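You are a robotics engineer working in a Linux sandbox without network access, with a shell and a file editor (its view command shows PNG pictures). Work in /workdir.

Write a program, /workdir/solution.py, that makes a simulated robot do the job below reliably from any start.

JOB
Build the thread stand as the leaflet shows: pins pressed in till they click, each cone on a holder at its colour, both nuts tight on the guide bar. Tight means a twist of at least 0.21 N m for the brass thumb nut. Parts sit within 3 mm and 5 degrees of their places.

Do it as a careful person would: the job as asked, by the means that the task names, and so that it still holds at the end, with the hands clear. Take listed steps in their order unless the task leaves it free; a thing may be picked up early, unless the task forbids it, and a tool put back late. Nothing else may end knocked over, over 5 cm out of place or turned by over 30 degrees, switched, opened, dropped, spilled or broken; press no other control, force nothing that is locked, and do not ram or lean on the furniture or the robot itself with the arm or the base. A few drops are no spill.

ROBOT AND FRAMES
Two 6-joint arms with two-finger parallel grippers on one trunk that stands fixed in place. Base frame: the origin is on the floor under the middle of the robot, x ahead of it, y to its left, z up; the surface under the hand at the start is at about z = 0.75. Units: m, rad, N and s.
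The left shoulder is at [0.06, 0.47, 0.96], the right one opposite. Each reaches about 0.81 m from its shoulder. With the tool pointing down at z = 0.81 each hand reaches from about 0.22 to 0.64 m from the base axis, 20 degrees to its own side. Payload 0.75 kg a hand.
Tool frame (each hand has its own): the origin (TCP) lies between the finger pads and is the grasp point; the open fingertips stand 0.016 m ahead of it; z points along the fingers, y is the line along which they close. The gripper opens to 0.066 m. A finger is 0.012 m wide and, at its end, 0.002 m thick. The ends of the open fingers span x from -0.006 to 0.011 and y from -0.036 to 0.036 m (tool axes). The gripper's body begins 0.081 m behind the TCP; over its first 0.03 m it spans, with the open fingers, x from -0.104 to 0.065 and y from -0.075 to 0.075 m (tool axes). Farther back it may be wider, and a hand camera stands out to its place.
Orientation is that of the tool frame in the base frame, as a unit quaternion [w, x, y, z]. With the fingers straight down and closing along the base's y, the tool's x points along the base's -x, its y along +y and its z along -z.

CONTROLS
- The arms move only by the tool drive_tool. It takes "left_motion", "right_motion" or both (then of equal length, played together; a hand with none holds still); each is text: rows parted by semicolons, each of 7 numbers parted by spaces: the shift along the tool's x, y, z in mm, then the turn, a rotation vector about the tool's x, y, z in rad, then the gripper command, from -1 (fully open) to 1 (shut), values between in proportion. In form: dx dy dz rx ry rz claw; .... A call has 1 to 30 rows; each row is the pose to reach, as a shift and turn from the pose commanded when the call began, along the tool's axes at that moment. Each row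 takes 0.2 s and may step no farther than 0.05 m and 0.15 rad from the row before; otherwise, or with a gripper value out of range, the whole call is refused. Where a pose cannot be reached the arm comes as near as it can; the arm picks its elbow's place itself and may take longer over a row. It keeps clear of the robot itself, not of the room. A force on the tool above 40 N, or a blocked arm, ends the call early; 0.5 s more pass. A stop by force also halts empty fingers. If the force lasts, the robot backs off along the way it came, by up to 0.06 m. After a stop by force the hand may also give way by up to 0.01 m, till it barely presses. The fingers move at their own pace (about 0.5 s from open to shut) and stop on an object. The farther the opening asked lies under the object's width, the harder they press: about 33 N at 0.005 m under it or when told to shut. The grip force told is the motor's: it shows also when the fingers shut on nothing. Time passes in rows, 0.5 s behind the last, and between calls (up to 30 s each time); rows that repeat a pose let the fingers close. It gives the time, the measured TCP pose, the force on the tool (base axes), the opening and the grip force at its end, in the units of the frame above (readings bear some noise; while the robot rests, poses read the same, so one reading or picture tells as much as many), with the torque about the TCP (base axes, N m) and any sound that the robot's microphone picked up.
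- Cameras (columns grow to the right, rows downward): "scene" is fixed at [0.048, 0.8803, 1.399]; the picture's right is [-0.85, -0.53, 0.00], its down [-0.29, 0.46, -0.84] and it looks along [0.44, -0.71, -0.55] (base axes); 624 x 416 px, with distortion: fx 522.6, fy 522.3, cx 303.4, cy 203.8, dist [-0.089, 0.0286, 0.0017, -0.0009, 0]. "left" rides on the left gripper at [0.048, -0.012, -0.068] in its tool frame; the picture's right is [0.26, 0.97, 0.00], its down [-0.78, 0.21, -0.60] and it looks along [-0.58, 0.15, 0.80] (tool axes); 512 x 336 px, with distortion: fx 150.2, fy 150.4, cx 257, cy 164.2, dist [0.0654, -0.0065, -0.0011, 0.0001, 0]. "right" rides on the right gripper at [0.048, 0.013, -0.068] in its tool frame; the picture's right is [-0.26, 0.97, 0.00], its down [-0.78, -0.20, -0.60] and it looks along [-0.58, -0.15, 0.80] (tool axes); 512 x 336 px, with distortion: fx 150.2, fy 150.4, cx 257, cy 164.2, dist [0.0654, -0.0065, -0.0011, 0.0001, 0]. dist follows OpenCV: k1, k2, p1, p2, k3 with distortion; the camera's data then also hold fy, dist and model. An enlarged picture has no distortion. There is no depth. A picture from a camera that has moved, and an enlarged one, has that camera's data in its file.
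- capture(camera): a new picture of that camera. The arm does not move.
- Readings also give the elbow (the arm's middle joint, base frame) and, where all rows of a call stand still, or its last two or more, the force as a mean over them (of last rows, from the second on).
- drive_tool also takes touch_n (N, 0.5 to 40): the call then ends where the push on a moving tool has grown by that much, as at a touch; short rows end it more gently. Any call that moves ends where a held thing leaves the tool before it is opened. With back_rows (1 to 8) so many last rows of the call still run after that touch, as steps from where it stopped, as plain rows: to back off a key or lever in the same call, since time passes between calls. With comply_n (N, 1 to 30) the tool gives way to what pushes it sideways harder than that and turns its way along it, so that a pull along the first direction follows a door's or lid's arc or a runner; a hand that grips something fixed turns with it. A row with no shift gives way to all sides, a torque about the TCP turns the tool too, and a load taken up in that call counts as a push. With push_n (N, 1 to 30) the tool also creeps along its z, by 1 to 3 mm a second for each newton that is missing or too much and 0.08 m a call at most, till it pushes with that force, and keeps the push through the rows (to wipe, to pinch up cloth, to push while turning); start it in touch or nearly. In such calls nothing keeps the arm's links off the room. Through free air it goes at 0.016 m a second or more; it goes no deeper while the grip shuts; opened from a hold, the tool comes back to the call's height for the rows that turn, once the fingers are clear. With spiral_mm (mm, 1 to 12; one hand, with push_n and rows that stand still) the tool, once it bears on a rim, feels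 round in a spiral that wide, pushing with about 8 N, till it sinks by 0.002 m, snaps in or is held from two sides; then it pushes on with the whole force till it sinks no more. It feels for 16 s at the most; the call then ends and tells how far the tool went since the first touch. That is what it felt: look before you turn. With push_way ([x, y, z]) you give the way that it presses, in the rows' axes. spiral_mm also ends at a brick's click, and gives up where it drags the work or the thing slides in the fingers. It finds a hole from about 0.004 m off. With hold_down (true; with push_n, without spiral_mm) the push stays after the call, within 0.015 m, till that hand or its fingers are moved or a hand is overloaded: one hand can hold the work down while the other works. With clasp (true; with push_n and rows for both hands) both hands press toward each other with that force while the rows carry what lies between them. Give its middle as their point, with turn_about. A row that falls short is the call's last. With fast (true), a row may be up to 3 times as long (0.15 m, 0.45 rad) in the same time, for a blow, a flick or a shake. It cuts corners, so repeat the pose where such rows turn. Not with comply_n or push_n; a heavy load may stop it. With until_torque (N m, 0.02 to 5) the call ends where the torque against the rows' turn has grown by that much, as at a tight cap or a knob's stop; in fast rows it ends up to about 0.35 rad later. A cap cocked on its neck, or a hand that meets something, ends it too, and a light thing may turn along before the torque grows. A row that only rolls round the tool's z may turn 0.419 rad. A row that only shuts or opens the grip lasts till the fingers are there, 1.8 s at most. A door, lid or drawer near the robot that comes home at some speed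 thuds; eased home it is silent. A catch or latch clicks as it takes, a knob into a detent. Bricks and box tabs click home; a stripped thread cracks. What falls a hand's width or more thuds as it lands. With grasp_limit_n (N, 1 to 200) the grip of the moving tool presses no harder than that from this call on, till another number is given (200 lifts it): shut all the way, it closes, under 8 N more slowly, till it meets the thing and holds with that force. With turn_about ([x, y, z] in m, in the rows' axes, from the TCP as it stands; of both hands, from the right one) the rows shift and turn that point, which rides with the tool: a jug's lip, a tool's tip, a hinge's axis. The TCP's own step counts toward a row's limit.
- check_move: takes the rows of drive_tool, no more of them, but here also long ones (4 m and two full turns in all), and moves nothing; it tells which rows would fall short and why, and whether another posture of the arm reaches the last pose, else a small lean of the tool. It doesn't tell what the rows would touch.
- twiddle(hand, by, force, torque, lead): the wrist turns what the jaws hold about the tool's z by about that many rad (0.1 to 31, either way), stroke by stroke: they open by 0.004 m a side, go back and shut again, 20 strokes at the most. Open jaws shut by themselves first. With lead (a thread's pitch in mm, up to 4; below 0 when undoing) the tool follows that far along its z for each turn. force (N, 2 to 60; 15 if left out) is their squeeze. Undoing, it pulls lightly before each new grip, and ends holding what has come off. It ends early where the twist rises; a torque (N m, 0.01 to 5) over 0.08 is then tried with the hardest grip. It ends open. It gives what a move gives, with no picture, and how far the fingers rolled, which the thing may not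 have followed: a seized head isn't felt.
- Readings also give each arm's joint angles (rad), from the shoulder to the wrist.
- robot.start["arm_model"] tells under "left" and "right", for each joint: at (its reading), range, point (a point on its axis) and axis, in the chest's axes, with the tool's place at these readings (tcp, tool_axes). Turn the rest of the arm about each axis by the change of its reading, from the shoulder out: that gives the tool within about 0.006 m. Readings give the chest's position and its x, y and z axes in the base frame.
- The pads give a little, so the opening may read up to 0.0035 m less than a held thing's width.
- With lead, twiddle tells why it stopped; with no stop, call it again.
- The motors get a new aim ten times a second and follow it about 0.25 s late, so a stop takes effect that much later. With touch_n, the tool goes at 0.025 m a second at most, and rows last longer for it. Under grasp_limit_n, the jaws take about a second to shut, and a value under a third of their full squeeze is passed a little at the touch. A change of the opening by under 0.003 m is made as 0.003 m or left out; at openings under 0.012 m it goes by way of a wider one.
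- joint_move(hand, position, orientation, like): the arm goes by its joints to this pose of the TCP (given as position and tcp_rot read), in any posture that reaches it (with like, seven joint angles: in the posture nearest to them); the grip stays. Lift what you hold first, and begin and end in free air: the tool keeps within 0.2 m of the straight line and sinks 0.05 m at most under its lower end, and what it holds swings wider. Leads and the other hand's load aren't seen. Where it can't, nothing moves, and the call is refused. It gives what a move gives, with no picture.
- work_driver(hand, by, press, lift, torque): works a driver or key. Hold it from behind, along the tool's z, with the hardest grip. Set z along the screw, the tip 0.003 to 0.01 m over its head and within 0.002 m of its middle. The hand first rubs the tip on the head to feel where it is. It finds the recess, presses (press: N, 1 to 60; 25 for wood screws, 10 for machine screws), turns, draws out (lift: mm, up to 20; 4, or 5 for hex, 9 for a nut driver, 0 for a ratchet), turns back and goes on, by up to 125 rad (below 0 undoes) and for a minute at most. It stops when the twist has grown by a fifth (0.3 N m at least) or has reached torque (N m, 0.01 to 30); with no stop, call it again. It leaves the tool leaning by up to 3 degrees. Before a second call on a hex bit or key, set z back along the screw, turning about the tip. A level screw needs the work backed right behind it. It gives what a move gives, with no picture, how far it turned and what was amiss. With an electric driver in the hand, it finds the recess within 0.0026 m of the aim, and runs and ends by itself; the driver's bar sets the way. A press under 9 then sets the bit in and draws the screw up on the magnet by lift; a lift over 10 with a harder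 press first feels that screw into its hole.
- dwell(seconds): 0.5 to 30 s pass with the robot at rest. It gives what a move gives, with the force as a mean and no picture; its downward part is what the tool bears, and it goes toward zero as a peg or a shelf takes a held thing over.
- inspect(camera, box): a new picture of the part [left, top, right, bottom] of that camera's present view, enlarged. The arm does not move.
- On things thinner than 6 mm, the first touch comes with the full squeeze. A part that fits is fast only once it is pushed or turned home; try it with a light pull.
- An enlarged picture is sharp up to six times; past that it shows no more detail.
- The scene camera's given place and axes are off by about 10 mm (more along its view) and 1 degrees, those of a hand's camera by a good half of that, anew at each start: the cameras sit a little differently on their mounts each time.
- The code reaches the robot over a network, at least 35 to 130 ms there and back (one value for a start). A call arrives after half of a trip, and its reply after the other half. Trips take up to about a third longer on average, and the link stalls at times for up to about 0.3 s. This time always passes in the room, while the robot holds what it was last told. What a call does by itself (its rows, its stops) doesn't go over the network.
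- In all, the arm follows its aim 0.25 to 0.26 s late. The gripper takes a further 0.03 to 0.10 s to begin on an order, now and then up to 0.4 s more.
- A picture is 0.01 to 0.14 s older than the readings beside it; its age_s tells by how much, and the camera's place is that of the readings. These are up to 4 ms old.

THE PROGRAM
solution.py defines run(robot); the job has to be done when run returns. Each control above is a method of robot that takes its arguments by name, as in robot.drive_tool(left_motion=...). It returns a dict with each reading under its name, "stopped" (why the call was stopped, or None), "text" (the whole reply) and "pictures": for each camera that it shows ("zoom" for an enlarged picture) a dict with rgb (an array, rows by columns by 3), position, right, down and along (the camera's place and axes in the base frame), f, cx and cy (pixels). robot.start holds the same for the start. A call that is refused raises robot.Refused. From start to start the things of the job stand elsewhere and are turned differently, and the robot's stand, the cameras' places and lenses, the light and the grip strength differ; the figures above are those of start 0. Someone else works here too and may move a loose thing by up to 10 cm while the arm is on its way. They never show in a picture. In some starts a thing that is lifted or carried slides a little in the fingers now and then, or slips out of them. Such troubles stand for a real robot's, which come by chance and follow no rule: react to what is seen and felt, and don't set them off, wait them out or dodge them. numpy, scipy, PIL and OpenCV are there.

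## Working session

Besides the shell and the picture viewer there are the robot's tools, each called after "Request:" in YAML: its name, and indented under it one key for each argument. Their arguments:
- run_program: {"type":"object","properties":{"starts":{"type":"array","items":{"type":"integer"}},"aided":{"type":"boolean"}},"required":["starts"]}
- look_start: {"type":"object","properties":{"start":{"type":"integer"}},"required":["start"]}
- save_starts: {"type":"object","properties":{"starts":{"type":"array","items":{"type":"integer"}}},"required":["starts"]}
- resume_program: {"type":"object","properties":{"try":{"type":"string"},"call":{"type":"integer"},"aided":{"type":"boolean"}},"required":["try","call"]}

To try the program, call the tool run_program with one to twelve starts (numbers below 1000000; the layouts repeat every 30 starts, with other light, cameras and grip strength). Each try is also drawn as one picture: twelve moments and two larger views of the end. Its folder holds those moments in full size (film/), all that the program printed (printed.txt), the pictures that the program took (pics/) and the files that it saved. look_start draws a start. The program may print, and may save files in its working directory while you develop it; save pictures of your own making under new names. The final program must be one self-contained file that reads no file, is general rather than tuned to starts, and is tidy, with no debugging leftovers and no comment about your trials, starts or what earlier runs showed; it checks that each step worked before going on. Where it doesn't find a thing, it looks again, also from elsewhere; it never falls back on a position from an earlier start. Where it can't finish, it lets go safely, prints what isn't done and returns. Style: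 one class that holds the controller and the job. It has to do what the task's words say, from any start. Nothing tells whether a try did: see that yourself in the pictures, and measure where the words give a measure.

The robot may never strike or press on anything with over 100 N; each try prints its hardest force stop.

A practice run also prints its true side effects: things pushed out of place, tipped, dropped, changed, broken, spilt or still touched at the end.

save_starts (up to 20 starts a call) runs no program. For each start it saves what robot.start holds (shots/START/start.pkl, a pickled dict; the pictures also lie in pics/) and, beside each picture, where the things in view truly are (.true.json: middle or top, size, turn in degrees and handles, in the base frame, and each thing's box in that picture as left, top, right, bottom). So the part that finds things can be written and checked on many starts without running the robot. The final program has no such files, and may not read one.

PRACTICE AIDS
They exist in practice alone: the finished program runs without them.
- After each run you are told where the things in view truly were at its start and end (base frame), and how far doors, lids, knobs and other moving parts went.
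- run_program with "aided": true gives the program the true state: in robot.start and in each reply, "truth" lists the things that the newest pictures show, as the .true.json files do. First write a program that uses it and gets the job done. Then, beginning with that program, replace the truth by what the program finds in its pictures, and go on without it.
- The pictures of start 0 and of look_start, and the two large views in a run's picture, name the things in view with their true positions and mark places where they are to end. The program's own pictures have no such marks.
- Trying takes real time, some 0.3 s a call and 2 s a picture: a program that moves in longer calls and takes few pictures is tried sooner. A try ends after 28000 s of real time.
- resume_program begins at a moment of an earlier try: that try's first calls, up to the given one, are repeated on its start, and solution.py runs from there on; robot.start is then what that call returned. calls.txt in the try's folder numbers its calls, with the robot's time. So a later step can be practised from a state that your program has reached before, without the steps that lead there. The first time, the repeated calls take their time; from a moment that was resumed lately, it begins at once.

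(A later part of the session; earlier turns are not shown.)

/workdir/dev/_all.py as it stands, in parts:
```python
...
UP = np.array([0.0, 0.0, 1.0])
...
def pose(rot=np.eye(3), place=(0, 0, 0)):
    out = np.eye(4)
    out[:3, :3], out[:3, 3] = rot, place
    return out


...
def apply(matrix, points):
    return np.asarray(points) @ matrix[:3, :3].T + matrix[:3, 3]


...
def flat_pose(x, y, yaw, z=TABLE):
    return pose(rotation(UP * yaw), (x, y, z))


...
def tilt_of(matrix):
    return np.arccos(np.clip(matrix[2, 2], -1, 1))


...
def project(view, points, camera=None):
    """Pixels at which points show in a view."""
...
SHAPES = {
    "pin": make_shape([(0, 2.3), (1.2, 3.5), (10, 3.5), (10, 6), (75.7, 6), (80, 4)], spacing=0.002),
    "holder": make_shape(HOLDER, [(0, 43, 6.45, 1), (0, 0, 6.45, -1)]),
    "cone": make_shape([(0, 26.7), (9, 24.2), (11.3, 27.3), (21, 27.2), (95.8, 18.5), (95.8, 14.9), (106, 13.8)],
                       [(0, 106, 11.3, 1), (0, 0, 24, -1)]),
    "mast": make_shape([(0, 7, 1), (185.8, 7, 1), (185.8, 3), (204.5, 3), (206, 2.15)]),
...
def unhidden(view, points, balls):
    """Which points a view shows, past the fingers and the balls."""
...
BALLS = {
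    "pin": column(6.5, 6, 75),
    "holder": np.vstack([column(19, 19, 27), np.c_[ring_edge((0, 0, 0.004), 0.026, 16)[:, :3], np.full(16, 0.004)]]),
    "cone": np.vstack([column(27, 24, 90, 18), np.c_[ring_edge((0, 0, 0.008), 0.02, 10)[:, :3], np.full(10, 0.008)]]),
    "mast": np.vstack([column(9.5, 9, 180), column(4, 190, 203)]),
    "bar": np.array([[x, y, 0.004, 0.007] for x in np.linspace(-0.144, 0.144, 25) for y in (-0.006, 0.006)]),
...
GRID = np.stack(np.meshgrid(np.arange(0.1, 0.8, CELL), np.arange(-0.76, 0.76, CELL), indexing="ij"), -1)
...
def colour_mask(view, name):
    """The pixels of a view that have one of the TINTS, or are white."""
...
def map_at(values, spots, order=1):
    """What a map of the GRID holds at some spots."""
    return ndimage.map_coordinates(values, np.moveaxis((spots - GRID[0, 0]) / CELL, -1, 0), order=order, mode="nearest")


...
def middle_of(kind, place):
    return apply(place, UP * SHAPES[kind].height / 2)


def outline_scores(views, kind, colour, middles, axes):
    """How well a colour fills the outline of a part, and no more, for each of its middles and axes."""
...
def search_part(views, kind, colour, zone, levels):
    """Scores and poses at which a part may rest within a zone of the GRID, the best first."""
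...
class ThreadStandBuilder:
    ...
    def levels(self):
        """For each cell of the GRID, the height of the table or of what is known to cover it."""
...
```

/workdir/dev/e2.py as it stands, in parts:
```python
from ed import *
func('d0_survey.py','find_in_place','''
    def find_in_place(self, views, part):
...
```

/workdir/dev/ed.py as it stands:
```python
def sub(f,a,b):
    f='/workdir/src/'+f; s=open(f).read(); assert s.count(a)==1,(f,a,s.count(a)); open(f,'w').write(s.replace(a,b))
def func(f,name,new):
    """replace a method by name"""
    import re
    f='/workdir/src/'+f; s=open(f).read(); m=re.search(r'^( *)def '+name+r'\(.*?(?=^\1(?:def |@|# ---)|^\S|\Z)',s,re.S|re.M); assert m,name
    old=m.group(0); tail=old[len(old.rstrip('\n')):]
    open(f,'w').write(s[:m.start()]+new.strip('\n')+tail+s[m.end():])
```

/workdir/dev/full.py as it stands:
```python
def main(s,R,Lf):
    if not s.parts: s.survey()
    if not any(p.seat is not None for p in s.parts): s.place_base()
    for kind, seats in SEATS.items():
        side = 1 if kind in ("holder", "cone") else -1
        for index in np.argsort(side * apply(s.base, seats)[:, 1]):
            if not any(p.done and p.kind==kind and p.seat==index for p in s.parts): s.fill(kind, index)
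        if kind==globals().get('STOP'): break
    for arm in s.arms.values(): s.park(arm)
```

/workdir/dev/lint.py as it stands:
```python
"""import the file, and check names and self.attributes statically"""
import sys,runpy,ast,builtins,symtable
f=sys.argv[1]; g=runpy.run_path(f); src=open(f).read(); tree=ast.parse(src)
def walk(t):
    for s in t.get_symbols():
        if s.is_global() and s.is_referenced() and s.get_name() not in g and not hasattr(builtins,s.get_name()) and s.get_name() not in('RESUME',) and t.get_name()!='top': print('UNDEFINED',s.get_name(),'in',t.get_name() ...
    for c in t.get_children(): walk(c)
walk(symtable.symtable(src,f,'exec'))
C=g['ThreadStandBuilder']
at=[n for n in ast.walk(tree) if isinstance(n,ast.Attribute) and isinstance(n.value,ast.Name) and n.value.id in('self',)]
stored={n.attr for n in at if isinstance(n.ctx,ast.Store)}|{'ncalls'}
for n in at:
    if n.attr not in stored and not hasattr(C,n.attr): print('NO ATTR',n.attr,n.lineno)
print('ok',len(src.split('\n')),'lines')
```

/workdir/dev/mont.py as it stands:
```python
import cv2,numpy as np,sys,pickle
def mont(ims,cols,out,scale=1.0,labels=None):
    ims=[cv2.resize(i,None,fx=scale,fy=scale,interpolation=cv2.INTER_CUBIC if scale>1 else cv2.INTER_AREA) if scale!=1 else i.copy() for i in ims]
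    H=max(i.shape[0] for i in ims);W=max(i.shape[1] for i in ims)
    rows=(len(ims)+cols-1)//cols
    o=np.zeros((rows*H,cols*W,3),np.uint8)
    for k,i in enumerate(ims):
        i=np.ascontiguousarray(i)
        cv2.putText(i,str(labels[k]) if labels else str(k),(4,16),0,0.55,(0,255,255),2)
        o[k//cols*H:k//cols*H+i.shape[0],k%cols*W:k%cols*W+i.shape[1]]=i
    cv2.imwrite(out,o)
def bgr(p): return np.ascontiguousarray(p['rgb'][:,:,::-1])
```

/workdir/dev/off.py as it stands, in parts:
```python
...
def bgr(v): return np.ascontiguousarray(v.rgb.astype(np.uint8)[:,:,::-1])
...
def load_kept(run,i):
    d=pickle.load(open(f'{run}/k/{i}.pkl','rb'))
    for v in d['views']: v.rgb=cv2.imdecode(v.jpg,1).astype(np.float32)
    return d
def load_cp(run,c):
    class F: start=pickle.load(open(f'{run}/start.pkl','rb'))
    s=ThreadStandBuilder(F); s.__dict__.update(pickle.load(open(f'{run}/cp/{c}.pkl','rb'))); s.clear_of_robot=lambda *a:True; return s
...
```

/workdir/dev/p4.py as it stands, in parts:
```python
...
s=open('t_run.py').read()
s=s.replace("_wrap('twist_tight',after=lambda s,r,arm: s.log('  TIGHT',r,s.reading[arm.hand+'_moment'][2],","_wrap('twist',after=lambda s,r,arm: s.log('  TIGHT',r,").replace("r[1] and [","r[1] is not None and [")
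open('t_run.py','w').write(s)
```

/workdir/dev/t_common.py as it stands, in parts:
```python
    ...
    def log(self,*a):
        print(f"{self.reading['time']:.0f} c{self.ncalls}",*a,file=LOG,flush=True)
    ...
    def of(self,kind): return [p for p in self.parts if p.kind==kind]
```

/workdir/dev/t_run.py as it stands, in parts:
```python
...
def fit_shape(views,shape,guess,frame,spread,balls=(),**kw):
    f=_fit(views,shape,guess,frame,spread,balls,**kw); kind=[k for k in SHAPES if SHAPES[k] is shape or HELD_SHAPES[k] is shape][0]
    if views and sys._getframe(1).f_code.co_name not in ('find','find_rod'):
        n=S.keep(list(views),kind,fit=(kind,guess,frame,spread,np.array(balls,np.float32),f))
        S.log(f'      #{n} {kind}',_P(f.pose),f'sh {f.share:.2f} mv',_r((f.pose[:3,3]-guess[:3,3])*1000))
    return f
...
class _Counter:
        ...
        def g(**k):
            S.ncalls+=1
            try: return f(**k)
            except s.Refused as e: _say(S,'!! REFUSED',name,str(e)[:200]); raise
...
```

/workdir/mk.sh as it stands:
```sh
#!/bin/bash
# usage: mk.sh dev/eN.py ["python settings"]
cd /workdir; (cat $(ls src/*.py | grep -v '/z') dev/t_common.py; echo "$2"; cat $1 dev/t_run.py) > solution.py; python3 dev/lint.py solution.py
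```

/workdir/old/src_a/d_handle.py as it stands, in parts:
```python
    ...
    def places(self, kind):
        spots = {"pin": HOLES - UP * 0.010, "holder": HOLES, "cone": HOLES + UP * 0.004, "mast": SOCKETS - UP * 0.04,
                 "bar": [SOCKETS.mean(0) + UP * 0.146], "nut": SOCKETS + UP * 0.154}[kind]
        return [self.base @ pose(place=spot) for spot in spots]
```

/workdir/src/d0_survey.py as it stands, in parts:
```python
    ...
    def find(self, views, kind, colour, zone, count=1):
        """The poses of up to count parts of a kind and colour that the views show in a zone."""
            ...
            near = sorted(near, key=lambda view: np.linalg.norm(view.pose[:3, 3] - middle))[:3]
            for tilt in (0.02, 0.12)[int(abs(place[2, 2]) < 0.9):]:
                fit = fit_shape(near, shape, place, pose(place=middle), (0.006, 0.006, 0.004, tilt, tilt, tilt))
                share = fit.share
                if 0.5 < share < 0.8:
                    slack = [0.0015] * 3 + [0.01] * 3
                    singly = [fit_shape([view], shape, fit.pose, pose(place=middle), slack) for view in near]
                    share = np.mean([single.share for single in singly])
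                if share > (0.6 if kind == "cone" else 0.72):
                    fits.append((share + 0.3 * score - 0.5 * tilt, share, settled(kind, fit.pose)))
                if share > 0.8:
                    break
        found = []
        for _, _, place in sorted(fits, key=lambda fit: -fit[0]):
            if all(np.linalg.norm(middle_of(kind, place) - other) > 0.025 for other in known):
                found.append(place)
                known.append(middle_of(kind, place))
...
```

Request:
resume_program:
  try: "068_start314"
  call: 107

```text
start 314: the program ran to its end; ended at 444 s after 198 calls; force stops 0; side effects: none; picture: runs/070_start314/film.png
truly, at the start (base frame, m): thread stand base middle [0.449, -0.09, 0.778], turned -1.0 degrees; cone holder middle [0.34, 0.175, 0.779], turned -90.0 degrees; red thread cone middle [0.53, 0.299, 0.811], turned 1.0 degrees; cone holder middle [0.42, 0.175, 0.779], turned -90.0 degrees; yellow thread cone middle [0.446, 0.361, 0.803], turned -59.0 degrees; cone holder middle [0.5, 0.175, 0.779], turned -90.0 degrees; green thread cone middle [0.614, 0.333, 0.807], turned 8.0 degrees; cone holder middle [0.627, 0.171, 0.778], turned 177.0 degrees; blue thread cone middle [0.42, 0.265, 0.811], turned -90.0 degrees; square mast middle [0.403, -0.472, 0.861], turned -91.0 degrees; square mast middle [0.403, -0.536, 0.861], turned -91.0 degrees; thread guide bar middle [0.298, -0.407, 0.772], turned -91.0 degrees; spool pin middle [0.406, -0.276, 0.8], turned -91.0 degrees; spool pin middle [0.405, -0.321, 0.8], turned -91.0 degrees; spool pin middle [0.405, -0.366, 0.8], turned -91.0 degrees; spool pin middle [0.404, -0.411, 0.8], turned -91.0 degrees
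truly, at the end (base frame, m): thread stand base middle [0.383, -0.077, 0.778], turned -68.0 degrees; cone holder middle [0.34, 0.175, 0.779], turned -90.0 degrees; red thread cone middle [0.53, 0.299, 0.811], turned 1.0 degrees; cone holder middle [0.42, 0.175, 0.779], turned -90.0 degrees; yellow thread cone middle [0.446, 0.361, 0.803], turned -59.0 degrees; cone holder middle [0.5, 0.175, 0.779], turned -90.0 degrees; cone holder middle [0.627, 0.171, 0.778], turned 177.0 degrees; blue thread cone middle [0.42, 0.265, 0.811], turned -90.0 degrees; square mast middle [0.403, -0.472, 0.861], turned -91.0 degrees; square mast middle [0.403, -0.536, 0.861], turned -91.0 degrees; thread guide bar middle [0.298, -0.407, 0.772], turned -91.0 degrees; spool pin middle [0.331, 0.019, 0.796], turned 129.0 degrees; spool pin middle [0.358, -0.048, 0.796], turned -134.0 degrees; spool pin middle [0.384, -0.115, 0.796], turned 8.0 degrees; spool pin middle [0.411, -0.182, 0.796], turned 153.0 degrees; brass thumb nut middle [0.351, -0.357, 0.766], turned -91.0 degrees
resume ('069_start314', 107)
220 c117 !! Setback a pin does not click home
done [4, 0, 0, 0, 0, 0] wall 265 cpu 13 sim 444.2
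```

```bash
cd /workdir; grep -h ' peck \|foot \|STUCK\|PRESS' runs/070_start314/log.txt runs/069_start314/log.txt | awk '{ if ($3=="peck") printf "p%s ", $4; else if ($3=="foot") {if ($6+0<4) printf "f%s,%s,%s ", $4,$5,$6;} else if ($3=="PRESS") printf "| %s %s ", $4,$8; else print $0 }' | cut -c1-400; ./mk.sh dev/full.py
```

```text
| False -17.3] p2.9 f[-0.0,0.6,-2.2] | False 0.0] f[-0.3,0.7,-5.8] 281 c161   STUCK IN False [4.3]
| True 0.6] p1.7 f[0.2,0.3,-1.4] p2.2 f[0.3,0.2,-1.9] | False 4.7] f[0.2,0.1,-4.8] 330 c209   STUCK IN False [5.2]
| True 0.7] p-0.4 f[-1.1,-1.0,0.4] p2.6 f[0.2,0.3,-2.3] | True 0.9] 377 c254   STUCK IN True [0.9]
p1.8 f[0.4,0.2,-1.5] | False 2.3] f[0.5,0.1,-5.2] 420 c288   STUCK IN False [4.8]
| True 0.6] | False -8.7] p0.2 f[-4.1,-6.6,0.8] p-0.1 f[2.4,1.6,0.7] p2.4 f[0.5,-0.2,-2.3] | False 0.4] f[-0.3,-0.8,-6.0] 483 c246   STUCK IN False [3.9]
| True 1.1] p2.1 f[0.2,0.3,-2.0] | True -0.2] 529 c286   STUCK IN True [-0.2]
p-0.0 f[1.7,0.8,0.5] p-0.5 f[-2.2,-0.4,0.7] p-0.5 f[2.0,2.0,0.5] p1.7 f[1.1,-0.5,-1.3] p-0.5 f[-0.6,0.4,0.5] p-0.4 f[-1.6,-1.7,0.4] p1.5 f[0.8,-0.2,-1.4] | False 3.4] f[0.6,-0.0,-5.2] 590 c339   STUCK IN False [4.7]
| True 0.6] 
ok 2432 lines
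```

Request:
resume_program:
  try: "068_start306"
  call: 445

```text
start 306: the program crashed; ended at 628 s after 0 calls; force stops 0; side effects: none; picture: runs/071_start306/film.png
truly, at the start (base frame, m): thread stand base middle [0.489, -0.006, 0.778], turned -95.0 degrees; cone holder middle [0.29, 0.225, 0.779], turned -90.0 degrees; red thread cone middle [0.45, 0.315, 0.811], turned -90.0 degrees; cone holder middle [0.37, 0.225, 0.779], turned -90.0 degrees; yellow thread cone middle [0.29, 0.315, 0.811], turned -90.0 degrees; cone holder middle [0.45, 0.225, 0.779], turned -90.0 degrees; green thread cone middle [0.53, 0.315, 0.811], turned -90.0 degrees; cone holder middle [0.55, 0.224, 0.779], turned -169.0 degrees; blue thread cone middle [0.364, 0.354, 0.811], turned 174.0 degrees; square mast middle [0.393, -0.422, 0.861], turned -96.0 degrees; square mast middle [0.386, -0.486, 0.861], turned -96.0 degrees; thread guide bar middle [0.294, -0.348, 0.772], turned -96.0 degrees; spool pin middle [0.413, -0.227, 0.8], turned -96.0 degrees; spool pin middle [0.408, -0.272, 0.8], turned -96.0 degrees; spool pin middle [0.403, -0.317, 0.8], turned -96.0 degrees; spool pin middle [0.399, -0.362, 0.8], turned -96.0 degrees
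truly, at the end (base frame, m): thread stand base middle [0.34, -0.018, 0.778], turned -96.0 degrees; cone holder middle [0.33, 0.019, 0.787], turned -67.0 degrees; red thread cone middle [0.336, 0.09, 0.823], turned -123.0 degrees; cone holder middle [0.323, -0.053, 0.787], turned -177.0 degrees; yellow thread cone middle [0.33, 0.018, 0.823], turned -128.0 degrees; cone holder middle [0.338, 0.091, 0.787], turned -127.0 degrees; green thread cone middle [0.323, -0.055, 0.823], turned -136.0 degrees; cone holder middle [0.316, -0.124, 0.787], turned 90.0 degrees; blue thread cone middle [0.316, -0.125, 0.823], turned -148.0 degrees; square mast middle [0.392, -0.422, 0.861], turned -96.0 degrees; square mast middle [0.386, -0.486, 0.861], turned -96.0 degrees; thread guide bar middle [0.293, -0.348, 0.772], turned -96.0 degrees; spool pin middle [0.338, 0.091, 0.796], turned -117.0 degrees; spool pin middle [0.33, 0.019, 0.796], turned -118.0 degrees; brass thumb nut middle [0.341, -0.309, 0.766], turned 45.0 degrees; brass thumb nut middle [0.343, -0.437, 0.766], turned -116.0 degrees
Traceback (most recent call last):
  File "solution.py", line 2420, in run
    print('resume',RESUME)
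                   ^^^^^^
NameError: name 'RESUME' is not defined
```

```bash
cd /workdir; grep '^445 \|^420 ' runs/068_start306/cp/index; sed -n 440,448p runs/068_start306/calls.txt | cut -c1-100; cat runs/071_start306/calls.txt | tail -2 | cut -c1-100
```

```text
420 600.3 0.3293 0.011 0.8979 0.3762 -0.4156 1.0902
445 627.4 0.3331 0.0869 0.893 0.3762 -0.4156 1.0902
440 623.7 s drive_tool
441 624.5 s drive_tool
442 626.0 s drive_tool
443 627.4 s drive_tool
444 627.5 s capture
445 627.7 s inspect
446 629.6 s drive_tool
447 633.2 s drive_tool
448 637.5 s drive_tool
444 627.5 s capture
445 627.7 s inspect
```

Request:
resume_program:
  try: "068_start306"
  call: 443

```text
start 306: the program ran to its end; ended at 1127 s after 289 calls; force stops 0; side effects: none; picture: runs/072_start306/film.png
truly, at the start (base frame, m): thread stand base middle [0.489, -0.006, 0.778], turned -95.0 degrees; cone holder middle [0.29, 0.225, 0.779], turned -90.0 degrees; red thread cone middle [0.45, 0.315, 0.811], turned -90.0 degrees; cone holder middle [0.37, 0.225, 0.779], turned -90.0 degrees; yellow thread cone middle [0.29, 0.315, 0.811], turned -90.0 degrees; cone holder middle [0.45, 0.225, 0.779], turned -90.0 degrees; green thread cone middle [0.53, 0.315, 0.811], turned -90.0 degrees; cone holder middle [0.55, 0.224, 0.779], turned -169.0 degrees; blue thread cone middle [0.364, 0.354, 0.811], turned 174.0 degrees; square mast middle [0.393, -0.422, 0.861], turned -96.0 degrees; square mast middle [0.386, -0.486, 0.861], turned -96.0 degrees; thread guide bar middle [0.294, -0.348, 0.772], turned -96.0 degrees; spool pin middle [0.413, -0.227, 0.8], turned -96.0 degrees; spool pin middle [0.408, -0.272, 0.8], turned -96.0 degrees; spool pin middle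 [0.403, -0.317, 0.8], turned -96.0 degrees; spool pin middle [0.399, -0.362, 0.8], turned -96.0 degrees
truly, at the end (base frame, m): thread stand base middle [0.34, -0.018, 0.778], turned -96.0 degrees; cone holder middle [0.33, 0.019, 0.787], turned -67.0 degrees; red thread cone middle [0.336, 0.09, 0.823], turned -123.0 degrees; cone holder middle [0.323, -0.053, 0.787], turned -177.0 degrees; yellow thread cone middle [0.33, 0.018, 0.823], turned -128.0 degrees; cone holder middle [0.338, 0.091, 0.787], turned -127.0 degrees; green thread cone middle [0.323, -0.055, 0.823], turned -136.0 degrees; cone holder middle [0.316, -0.124, 0.787], turned 90.0 degrees; blue thread cone middle [0.316, -0.125, 0.823], turned -148.0 degrees; square mast middle [0.372, -0.158, 0.869], turned -6.0 degrees; square mast middle [0.4, 0.111, 0.869], turned -6.0 degrees; thread guide bar middle [0.386, -0.023, 0.956], turned 84.0 degrees; brass thumb nut middle [0.341, -0.309, 0.766], turned 45.0 degrees; brass thumb nut middle [0.342, -0.437, 0.766], turned -116.0 degrees; thread cone board middle [0.41, 0.27, 0.754], turned -90.0 degrees; thread stand leaflet middle [0.743, 0.127, 0.883], turned -91.0 degrees
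resume ('068_start306', 445)
814 c578 !! Setback a nut is not where it was
1127 c734 !! Unfinished a nut is not to be found
Unfinished('a nut is not to be found')
done [4, 4, 4, 2, 1, 0] wall 507 cpu 20 sim 1127.3
```

```bash
cd /workdir; grep  'LEG\|FIND\|!!\|LOSE\|# *[0-9]* nut' runs/072_start306/log.txt | sed -n 1,14p | cut -c1-170; grep -n 'def search_part' -A34 src/a4_maps.py; sed -n 1,60p src/a4_maps.py; grep -n 'def outline_scores' -A33 src/a4_maps.py
```

```text
627 c445  LEG mast [375.9 -483.4 758.0] ax [0.0 0.0] yaw -96 cost 12.5 right grasp 132 [84 23 0] to None [440.0 0.0 750.0] ax [0.0 -0.0] yaw 90
658 c464  LEG mast [440.8 1.7 748.6] ax [0.0 0.0] yaw 90 cost 3.6 left grasp 132 [-90 23 0] to 0 [391.9 110.6 766.0] ax [0.1 0.0] yaw -6
708 c505  LEG mast [382.6 -419.7 758.0] ax [0.0 0.0] yaw -96 cost 3.1 right grasp 137 [-6 15 0] to 1 [364.2 -158.0 765.7] ax [-0.1 -0.1] yaw 84
756 c547  LEG bar [284.0 -344.0 768.0] ax [0.0 0.0] yaw -96 cost 4.2 right grasp 17 [-96 15 0] to 0 [378.3 -25.9 952.1] ax [0.1 -0.2] yaw 84
802 c574  LEG nut [335.1 -364.5 758.0] ax [0.0 0.0] yaw -96 cost 9.0 right grasp 21 [-81 40 -0] to 0 [391.3 110.0 960.4] ax [0.0 -0.1] yaw 69
814 c578       #202 nut [330.4 -376.5 759.5] ax [0.0 -0.3] yaw -96 sh 0.31 mv [-4.7 -12.1 1.5]
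814 c578   LOSE nut yellow None [335.1 -364.5 758.0] ax [0.0 0.0] yaw -96
814 c578 !! Setback a nut is not where it was
832 c589   FIND nut yellow 203 []
852 c599   FIND nut yellow 204 []
870 c608   FIND nut yellow 205 []
891 c618   FIND nut yellow 206 []
911 c627   FIND nut yellow 207 []
928 c636   FIND nut yellow 208 []
130:def search_part(views, kind, colour, zone, levels):
131-    """Scores and poses at which a part may rest within a zone of the GRID, the best first."""
132-    cells = np.dstack([GRID, np.maximum(levels, TABLE + 0.004)])[zone & (np.indices(zone.shape).sum(0) % 2 == 0)]
133-    places = []
134-    for tilt in RESTS[kind]:
135-        turns = [resting(kind, tilt, yaw, level=0) for yaw in np.arange(16 if tilt % 180 else 1) * np.pi / 8]
136-        shares = seen_mean(colour_at(views, colour, cells + middle_of(kind, turns[0])))
137-        for cell in cells[np.argsort(-shares)[:min((shares > 0.4).sum(), 2000 if len(turns) == 1 else 250)]]:
138-            places += [shifted(turn, cell) for turn in turns]
139-    if not places:
140-        return []
141-    middles = np.array([middle_of(kind, place) for place in places])
142-    scores = outline_scores(views, kind, colour, middles, np.array(places)[:, :3, 2])
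143-    return [(scores[k], places[k]) for k in np.argsort(-scores) if scores[k] > 0.2]
144-
145-
146-def settled(kind, place):
147-    """A fitted pose without the turns that the part's shape or its rest on a level leaves no room for."""
148-    if tilt_of(place) < 0.05:
149-        return flat_pose(*place[:2, 3], heading(place) if KINDS[kind].spins < 24 else 0, place[2, 3])
150-    if kind in ("pin", "mast") and abs(place[2, 2]) * RODS[kind][0] < 0.006:
151-        middle = np.maximum(middle_of(kind, place), (-1, -1, TABLE + RODS[kind][2]))
152-        level = pose(rotation(np.cross(place[:3, 2], place[:3, 2] * [1, 1, 0])) @ place[:3, :3])
153-        place = shifted(level, middle - middle_of(kind, level))
154-    return place if KINDS[kind].spins < 24 else pose(along_axis(place[:3, 2]), place[:3, 3])
155-
156-
157-def edge_misses(view, pixels, along):
158-    """How many pixels it is from each pixel to an edge that runs in the direction along."""
159-    maps, (column, row) = edge_distances(view), np.moveaxis((pixels + 0.5).astype(int), -1, 0)
160-    way = np.round(np.arctan2(along[..., 0], -along[..., 1]) * 8 / np.pi).astype(int) % 8
161-    return maps[way, row.clip(0, maps.shape[1] - 1), column.clip(0, maps.shape[2] - 1)]
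162-
163-
164-def rod_scores(views, kind, middles, axes):


# -------------------------------------------------------------------- colours, and the table from above

# Log ratios of red and of blue to green, against white.
TINTS = {"red": (1.05, 0.06), "yellow": (0.12, -0.95), "green": (-0.8, -0.45), "blue": (-0.44, 0.6),
         "cloth": (0.17, 0.56), "wood": (0.16, -0.27), "grey": (-0.02, 0.03)}
THREADS = ("red", "yellow", "green", "blue")

CELL = 0.004
GRID = np.stack(np.meshgrid(np.arange(0.1, 0.8, CELL), np.arange(-0.76, 0.76, CELL), indexing="ij"), -1)

# What flat things look like from above: colour, weight, middle and half sizes of a patch in mm.
BASE_PATCHES = [("white", 4.5, 0, 0, 155, 67), ("white", -4, 0, 0, 171, 83)]
BASE_PATCHES += [(colour, 0.5, *mark[:2] * 1000, 20, 7) for colour, mark in zip(THREADS, MARKS)]
BOARD_PATCHES = [("wood", 5.2, -1, 57, 154, 80), ("wood", -5, -1, 57, 170, 96), ("grey", 0.5, 0, 0, 150, 12)]
LEAFLET_PATCHES = [("white", 1, 30, 0, 30, 210), ("grey", 0.8, 30, 0, 30, 210), ("cloth", -1, 30, 0, 30, 210),
                   ("white", -1, -12, 0, 12, 210), ("cloth", 0.5, -12, 0, 12, 210), ("cloth", 0.4, 15, -235, 15, 20)]

# Where the parts on the right-hand board are delivered, in mm in the board's frame.
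DELIVERED = {"pin": [(x, 106, 10) for x in (-131, -86, -41, 4)], "mast": [(65, 106, 8), (129, 106, 8)],
             "bar": [(0, 0, 18)], "nut": [(-45, 53, 8), (15, 53, 8)]}

# The tilts from upright, in degrees, at which a part may rest.
RESTS = {"cone": (0, 96.7, 53), "holder": (0, 110, 180), "nut": (0, 53, 90, 180)}

# The long parts: length, half width and half thickness.
RODS = {"pin": (0.08, 0.006, 0.006), "mast": (0.206, 0.0083, 0.007), "bar": (0.3, 0.012, 0.004)}


def tint(rgb):
    level = np.log(rgb + 6)
    return level[..., [0, 2]] - level[..., [1]]


def colour_mask(view, name):
    """The pixels of a view that have one of the TINTS, or are white."""
    if not hasattr(view, "colours"):
        smooth = cv2.GaussianBlur(view.rgb, (0, 0), 0.8)
        apart = cdist((tint(smooth) - tint(view.white)).reshape(-1, 2), list(TINTS.values()))
        names = np.array([*TINTS, "white"])
        nearest = apart.argmin(1).reshape(smooth.shape[:2])
        nearest[(names[nearest] == "grey") & (smooth.mean(2) > 0.68 * view.white.mean())] = len(TINTS)
        view.colours = {name: (nearest == k).astype(np.float32) for k, name in enumerate(names)}
    return view.colours[name]


def colour_at(views, name, points):
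    """For each view and point: how far the point shows a colour, nan where it is not seen."""
    flat, shares = points.reshape(-1, 3), []
    for view in views:
        seen, share = unhidden(view, flat, ()), np.full(len(flat), np.nan)
        share[seen] = ndimage.map_coordinates(colour_mask(view, name), project(view, flat[seen])[:, ::-1].T, order=1)
        shares.append(share.reshape(points.shape[:-1]))
    return np.array(shares)


def seen_mean(shares, axis=0, unseen=0.0):
    count = np.isfinite(shares).sum(axis)
    return np.where(count > 0, np.nansum(shares, axis) / np.maximum(count, 1), unseen)
111:def outline_scores(views, kind, colour, middles, axes):
112-    """How well a colour fills the outline of a part, and no more, for each of its middles and axes."""
113-    shape = SHAPES[kind]
114-    z = np.linspace(0.15, 0.85, 4) * shape.height
115-    radius, spine = np.interp(z, shape.z, shape.half_x)[:, None], axes[:, None] * (z - shape.height / 2)[:, None]
116-    total, weights = 0, 0.5
117-    for view in views:
118-        sight = middles - view.pose[:3, 3]
119-        side = unit(np.cross(axes, sight))[:, None]
120-        along, facing = np.cross(unit(sight), side[:, 0])[:, None], np.abs((unit(sight) * axes).sum(1))[:, None, None]
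121-        ends = [[-1], [1]] * (axes[:, None] * shape.height / 2 + along * (facing * radius[[0, -1]] + 0.007))
122-        points = [spine + side * offset for offset in (0.65 * radius, -0.65 * radius, radius + 0.007, -radius - 0.007)]
123-        shares = colour_at([view], colour, middles[:, None] + np.hstack([*points, ends]))[0]
124-        weight = np.isfinite(shares).mean(1) ** 4 * (0.35 / np.linalg.norm(sight, axis=1)) ** 2
125-        total = total + weight * (seen_mean(shares[:, :8], 1) - seen_mean(shares[:, 8:], 1))
126-        weights = weights + weight
127-    return total / weights
128-
129-
130-def search_part(views, kind, colour, zone, levels):
131-    """Scores and poses at which a part may rest within a zone of the GRID, the best first."""
132-    cells = np.dstack([GRID, np.maximum(levels, TABLE + 0.004)])[zone & (np.indices(zone.shape).sum(0) % 2 == 0)]
133-    places = []
134-    for tilt in RESTS[kind]:
135-        turns = [resting(kind, tilt, yaw, level=0) for yaw in np.arange(16 if tilt % 180 else 1) * np.pi / 8]
136-        shares = seen_mean(colour_at(views, colour, cells + middle_of(kind, turns[0])))
137-        for cell in cells[np.argsort(-shares)[:min((shares > 0.4).sum(), 2000 if len(turns) == 1 else 250)]]:
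138-            places += [shifted(turn, cell) for turn in turns]
139-    if not places:
140-        return []
141-    middles = np.array([middle_of(kind, place) for place in places])
142-    scores = outline_scores(views, kind, colour, middles, np.array(places)[:, :3, 2])
143-    return [(scores[k], places[k]) for k in np.argsort(-scores) if scores[k] > 0.2]
144-
```

```bash
cd /workdir/dev; cat > t3.py <<'E'
from off import *
run='../runs/072_start306'
V=load_kept(run,203)['views']; s=load_cp(run,int(open(run+'/cp/index').read().split('\n')[-2].split()[0]))
P=flat_pose(0.335,-0.434,0,0.758); ims=[]
for v in V:
    c=(project(v,middle_of('nut',P))).astype(int); print(c,v.rgb.shape,v.white,unhidden(v,apply(P,BALLS['nut'][:,:3]),()))
    im=np.pad(bgr(v),((50,50),(50,50),(0,0)))[c[1]:c[1]+100,c[0]:c[0]+100]; m=np.pad(colour_mask(v,'yellow'),50)[c[1]:c[1]+100,c[0]:c[0]+100]
    ims.append(np.vstack([cv2.resize(im,(300,300)),cv2.resize(np.dstack([m*255]*3).astype(np.uint8),(300,300))]))
cv2.imwrite('/workdir/v.png',np.hstack(ims))
zone=s.zone&(np.linalg.norm(GRID-(.335,-.3645),axis=2)<.135); print(map_at(zone,P[None,:2,3]))
r=search_part(V,'nut','yellow',zone,s.levels()); print(len(r),[(round(a,2),p[:3,3].round(3)) for a,p in r[:5]])
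f=fit_shape(V,SHAPES['nut'],P,P,(0.006,0.006,0.004,.02,.02,.02)); print(f.share,f.pose[:3,3])
print(outline_scores(V,'nut','yellow',middle_of('nut',f.pose)[None],UP[None]))
E
python3 t3.py
```

```text
[215 265] (333, 512, 3) [185.50195 172.73965 160.13086] [ True]
[223 118] (333, 512, 3) [185.50195 172.73965 160.13086] [ True]
[163 126] (333, 512, 3) [185.50195 172.73965 160.13086] [ True]
[232  68] (333, 512, 3) [185.50195 172.73965 160.13086] [ True]
[ True]
842 [(np.float64(0.9), array([ 0.329, -0.448,  0.772])), (np.float64(0.9), array([ 0.332, -0.449,  0.772])), (np.float64(0.9), array([ 0.335, -0.448,  0.772])), (np.float64(0.9), array([ 0.343, -0.436,  0.764])), (np.float64(0.9), array([ 0.342, -0.433,  0.764]))]
0.6975159281982845 [ 0.33275508 -0.43813478  0.75481694]
[0.89325066]
```

View /workdir/v.png

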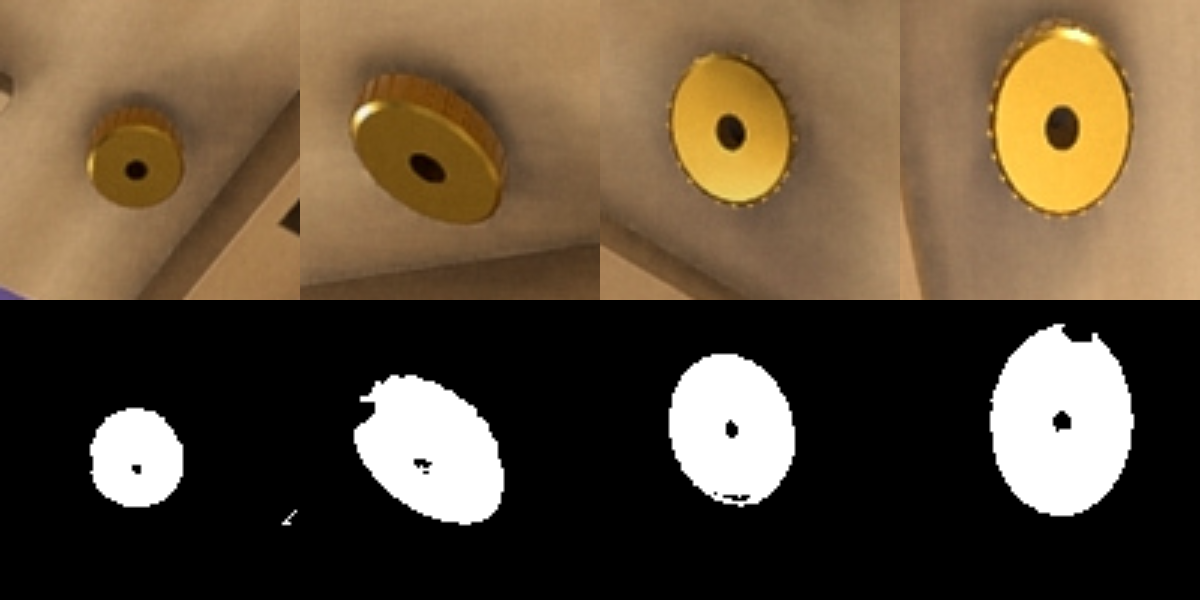

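```bash
cd /workdir/dev; cat >> t3.py <<'E'
_f=fit_shape
def fit_shape(views,shape,g,*a,**k):
    f=_f(views,shape,g,*a,**k); print(len(views),'guess',g[:3,3].round(3),round(np.degrees(tilt_of(g))),'->',middle_of('nut',f.pose).round(3),round(np.degrees(tilt_of(f.pose))),round(f.share,2)); return f
for p in of(s,'nut'): print(None if p.pose is None else p.pose[:3,3])
print(s.find(V,'nut','yellow',zone))
E
python3 t3.py | tail -42
```

```text
[215 265] (333, 512, 3) [185.50195 172.73965 160.13086] [ True]
[223 118] (333, 512, 3) [185.50195 172.73965 160.13086] [ True]
[163 126] (333, 512, 3) [185.50195 172.73965 160.13086] [ True]
[232  68] (333, 512, 3) [185.50195 172.73965 160.13086] [ True]
[ True]
842 [(np.float64(0.9), array([ 0.329, -0.448,  0.772])), (np.float64(0.9), array([ 0.332, -0.449,  0.772])), (np.float64(0.9), array([ 0.335, -0.448,  0.772])), (np.float64(0.9), array([ 0.343, -0.436,  0.764])), (np.float64(0.9), array([ 0.342, -0.433,  0.764]))]
0.6975159281982845 [ 0.33275508 -0.43813478  0.75481694]
[0.89325066]
[ 0.34141344 -0.30478652  0.758     ]
None
[]
```

```bash
cd /workdir/dev; sed -i 's/^for p in of(s,.nut.)/import off; off.fit_shape=fit_shape\n&/' t3.py; python3 t3.py | tail -n +9
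```

```text
[ 0.34141344 -0.30478652  0.758     ]
None
3 guess [ 0.329 -0.448  0.772] 90 -> [ 0.332 -0.442  0.765] 80 0.44
3 guess [ 0.335 -0.448  0.772] 90 -> [ 0.333 -0.441  0.768] 80 0.43
3 guess [ 0.343 -0.436  0.764] 53 -> [ 0.335 -0.439  0.765] 46 0.55
1 guess [ 0.341 -0.439  0.759] 46 -> [ 0.334 -0.438  0.765] 46 0.51
1 guess [ 0.341 -0.439  0.759] 46 -> [ 0.335 -0.439  0.764] 46 0.6
1 guess [ 0.341 -0.439  0.759] 46 -> [ 0.335 -0.438  0.764] 46 0.65
3 guess [ 0.321 -0.436  0.764] 53 -> [ 0.331 -0.439  0.765] 43 0.56
1 guess [ 0.325 -0.439  0.759] 43 -> [ 0.331 -0.438  0.764] 43 0.52
1 guess [ 0.325 -0.439  0.759] 43 -> [ 0.331 -0.439  0.765] 43 0.58
1 guess [ 0.325 -0.439  0.759] 43 -> [ 0.331 -0.439  0.765] 43 0.63
3 guess [ 0.332 -0.425  0.764] 53 -> [ 0.332 -0.433  0.762] 37 0.57
1 guess [ 0.332 -0.428  0.755] 37 -> [ 0.332 -0.433  0.762] 37 0.58
1 guess [ 0.332 -0.428  0.755] 37 -> [ 0.332 -0.433  0.762] 37 0.53
1 guess [ 0.332 -0.428  0.755] 37 -> [ 0.332 -0.436  0.763] 37 0.56
3 guess [ 0.32  -0.439  0.772] 90 -> [ 0.329 -0.44   0.767] 89 0.52
1 guess [ 0.321 -0.443  0.766] 89 -> [ 0.329 -0.44   0.767] 89 0.37
1 guess [ 0.321 -0.443  0.766] 89 -> [ 0.329 -0.44   0.767] 89 0.58
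1 guess [ 0.321 -0.443  0.766] 89 -> [ 0.329 -0.439  0.766] 89 0.52
3 guess [ 0.34  -0.443  0.772] 90 -> [ 0.335 -0.439  0.767] 92 0.44
3 guess [ 0.332 -0.44   0.758] 0 -> [ 0.333 -0.438  0.763] 0 0.68
1 guess [ 0.333 -0.438  0.755] 0 -> [ 0.333 -0.438  0.763] 0 0.62
1 guess [ 0.333 -0.438  0.755] 0 -> [ 0.333 -0.439  0.763] 0 0.66
1 guess [ 0.333 -0.438  0.755] 0 -> [ 0.332 -0.438  0.763] 0 0.8
3 guess [ 0.332 -0.44   0.758] 0 -> [ 0.332 -0.438  0.763] 2 0.69
1 guess [ 0.332 -0.438  0.755] 2 -> [ 0.332 -0.438  0.763] 2 0.62
1 guess [ 0.332 -0.438  0.755] 2 -> [ 0.332 -0.439  0.763] 2 0.64
1 guess [ 0.332 -0.438  0.755] 2 -> [ 0.332 -0.438  0.763] 2 0.84
[]
```

```bash
cd /workdir/dev; cat > e3.py <<'E'
from ed import *
sub('d0_survey.py','''if share > (0.6 if kind == "cone" else 0.72):''','''if share > (0.72 if kind == "holder" else 0.67 - 0.18 * score):''')
sub('a4_maps.py','''    return [(scores[k], places[k]) for k in np.argsort(-scores) if scores[k] > 0.2]''','''    upright = np.array(places)[:, 2, 2] > 0.99
    return [(scores[k], places[k]) for k in np.argsort(-scores - 0.1 * upright) if scores[k] > 0.2]''')
E
python3 e3.py; python3 t3.py | tail -n 4; cat > shares.py <<'E'
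import glob,re,numpy as np,os,collections
D=collections.defaultdict(list)
for f in sorted(glob.glob('/workdir/runs/0[5-7]*/log.txt')):
    if int(f.split('/')[3][:3])<56: continue
    L=open(f).read().split('\n'); G=collections.defaultdict(list)
    for l in L:
        m=re.match(r'\d+ c(\d+) +#(\d+) (\w+) \[.* sh ([\d.]+)',l)
        if m: G[m[1],m[3]].append((float(m[4]),m[2]))
    for (c,k),v in G.items(): D[k].append((max(v)[0],f.split('/')[3]+'#'+max(v)[1]))
for k,v in D.items():
    s=np.array([a for a,b in v]); print(k,len(s),np.percentile(s,[0.5,2,5,20,50]).round(2),sorted(v)[:14] if k in('nut','stud') else '')
E
python3 shares.py
```

```text
[array([[ 1.        ,  0.        ,  0.        ,  0.33250529],
       [ 0.        ,  1.        ,  0.        , -0.43817604],
       [ 0.        ,  0.        ,  1.        ,  0.75467365],
       [ 0.        ,  0.        ,  0.        ,  1.        ]])]
pin 647 [0.22 0.32 0.49 0.81 0.91] 
nut 260 [0.31 0.35 0.79 0.84 0.88] [(0.19, '065_start223#224'), (0.31, '064_start145#246'), (0.31, '065_start244#224'), (0.31, '072_start306#202'), (0.33, '063_start145#224'), (0.34, '065_start211#213'), (0.38, '068_start311#285'), (0.44, '065_start267#231'), (0.45, '057_start145#37'), (0.56, '068_start311#312'), (0.76, '065_start223#211'), (0.76, '065_start244#207'), (0.78, '068_start305#199'), (0.79, '065_start244#209')]
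holder 349 [0.78 0.83 0.84 0.89 0.92] 
mast 283 [0.32 0.64 0.69 0.8  0.87] 
bar 70 [0.7  0.71 0.73 0.79 0.88] 
cone 276 [0.76 0.79 0.82 0.85 0.91] 
stud 13 [0.7  0.7  0.71 0.73 0.76] [(0.7, '068_start305#202'), (0.71, '065_start232#219'), (0.73, '068_start311#331'), (0.74, '065_start223#210'), (0.74, '068_start311#297'), (0.75, '065_start244#210'), (0.76, '065_start211#199'), (0.76, '068_start305#222'), (0.77, '065_start232#239'), (0.8, '068_start303#278'), (0.82, '064_start145#232'), (0.83, '068_start303#255'), (0.91, '064_start145#259')]
```

```bash
cd /workdir; ./mk.sh dev/full.py; df -h . | tail -1; cat sumlog.sh
```

```text
ok 2433 lines
/dev/vda        252G  6.2G   75G   8% /
#!/bin/bash
grep -h '!!\|LEG\|SITS\|STATION\|BASE\|LOSE\|FIND\|RAKE\|TIGHT\|reply' runs/$1/log.txt | grep -v snap | sed 's/ ax \[-\?0.0 -\?0.0\]//g; s/\.[0-9]\([] ]\)/\1/g' | cut -c1-170
```

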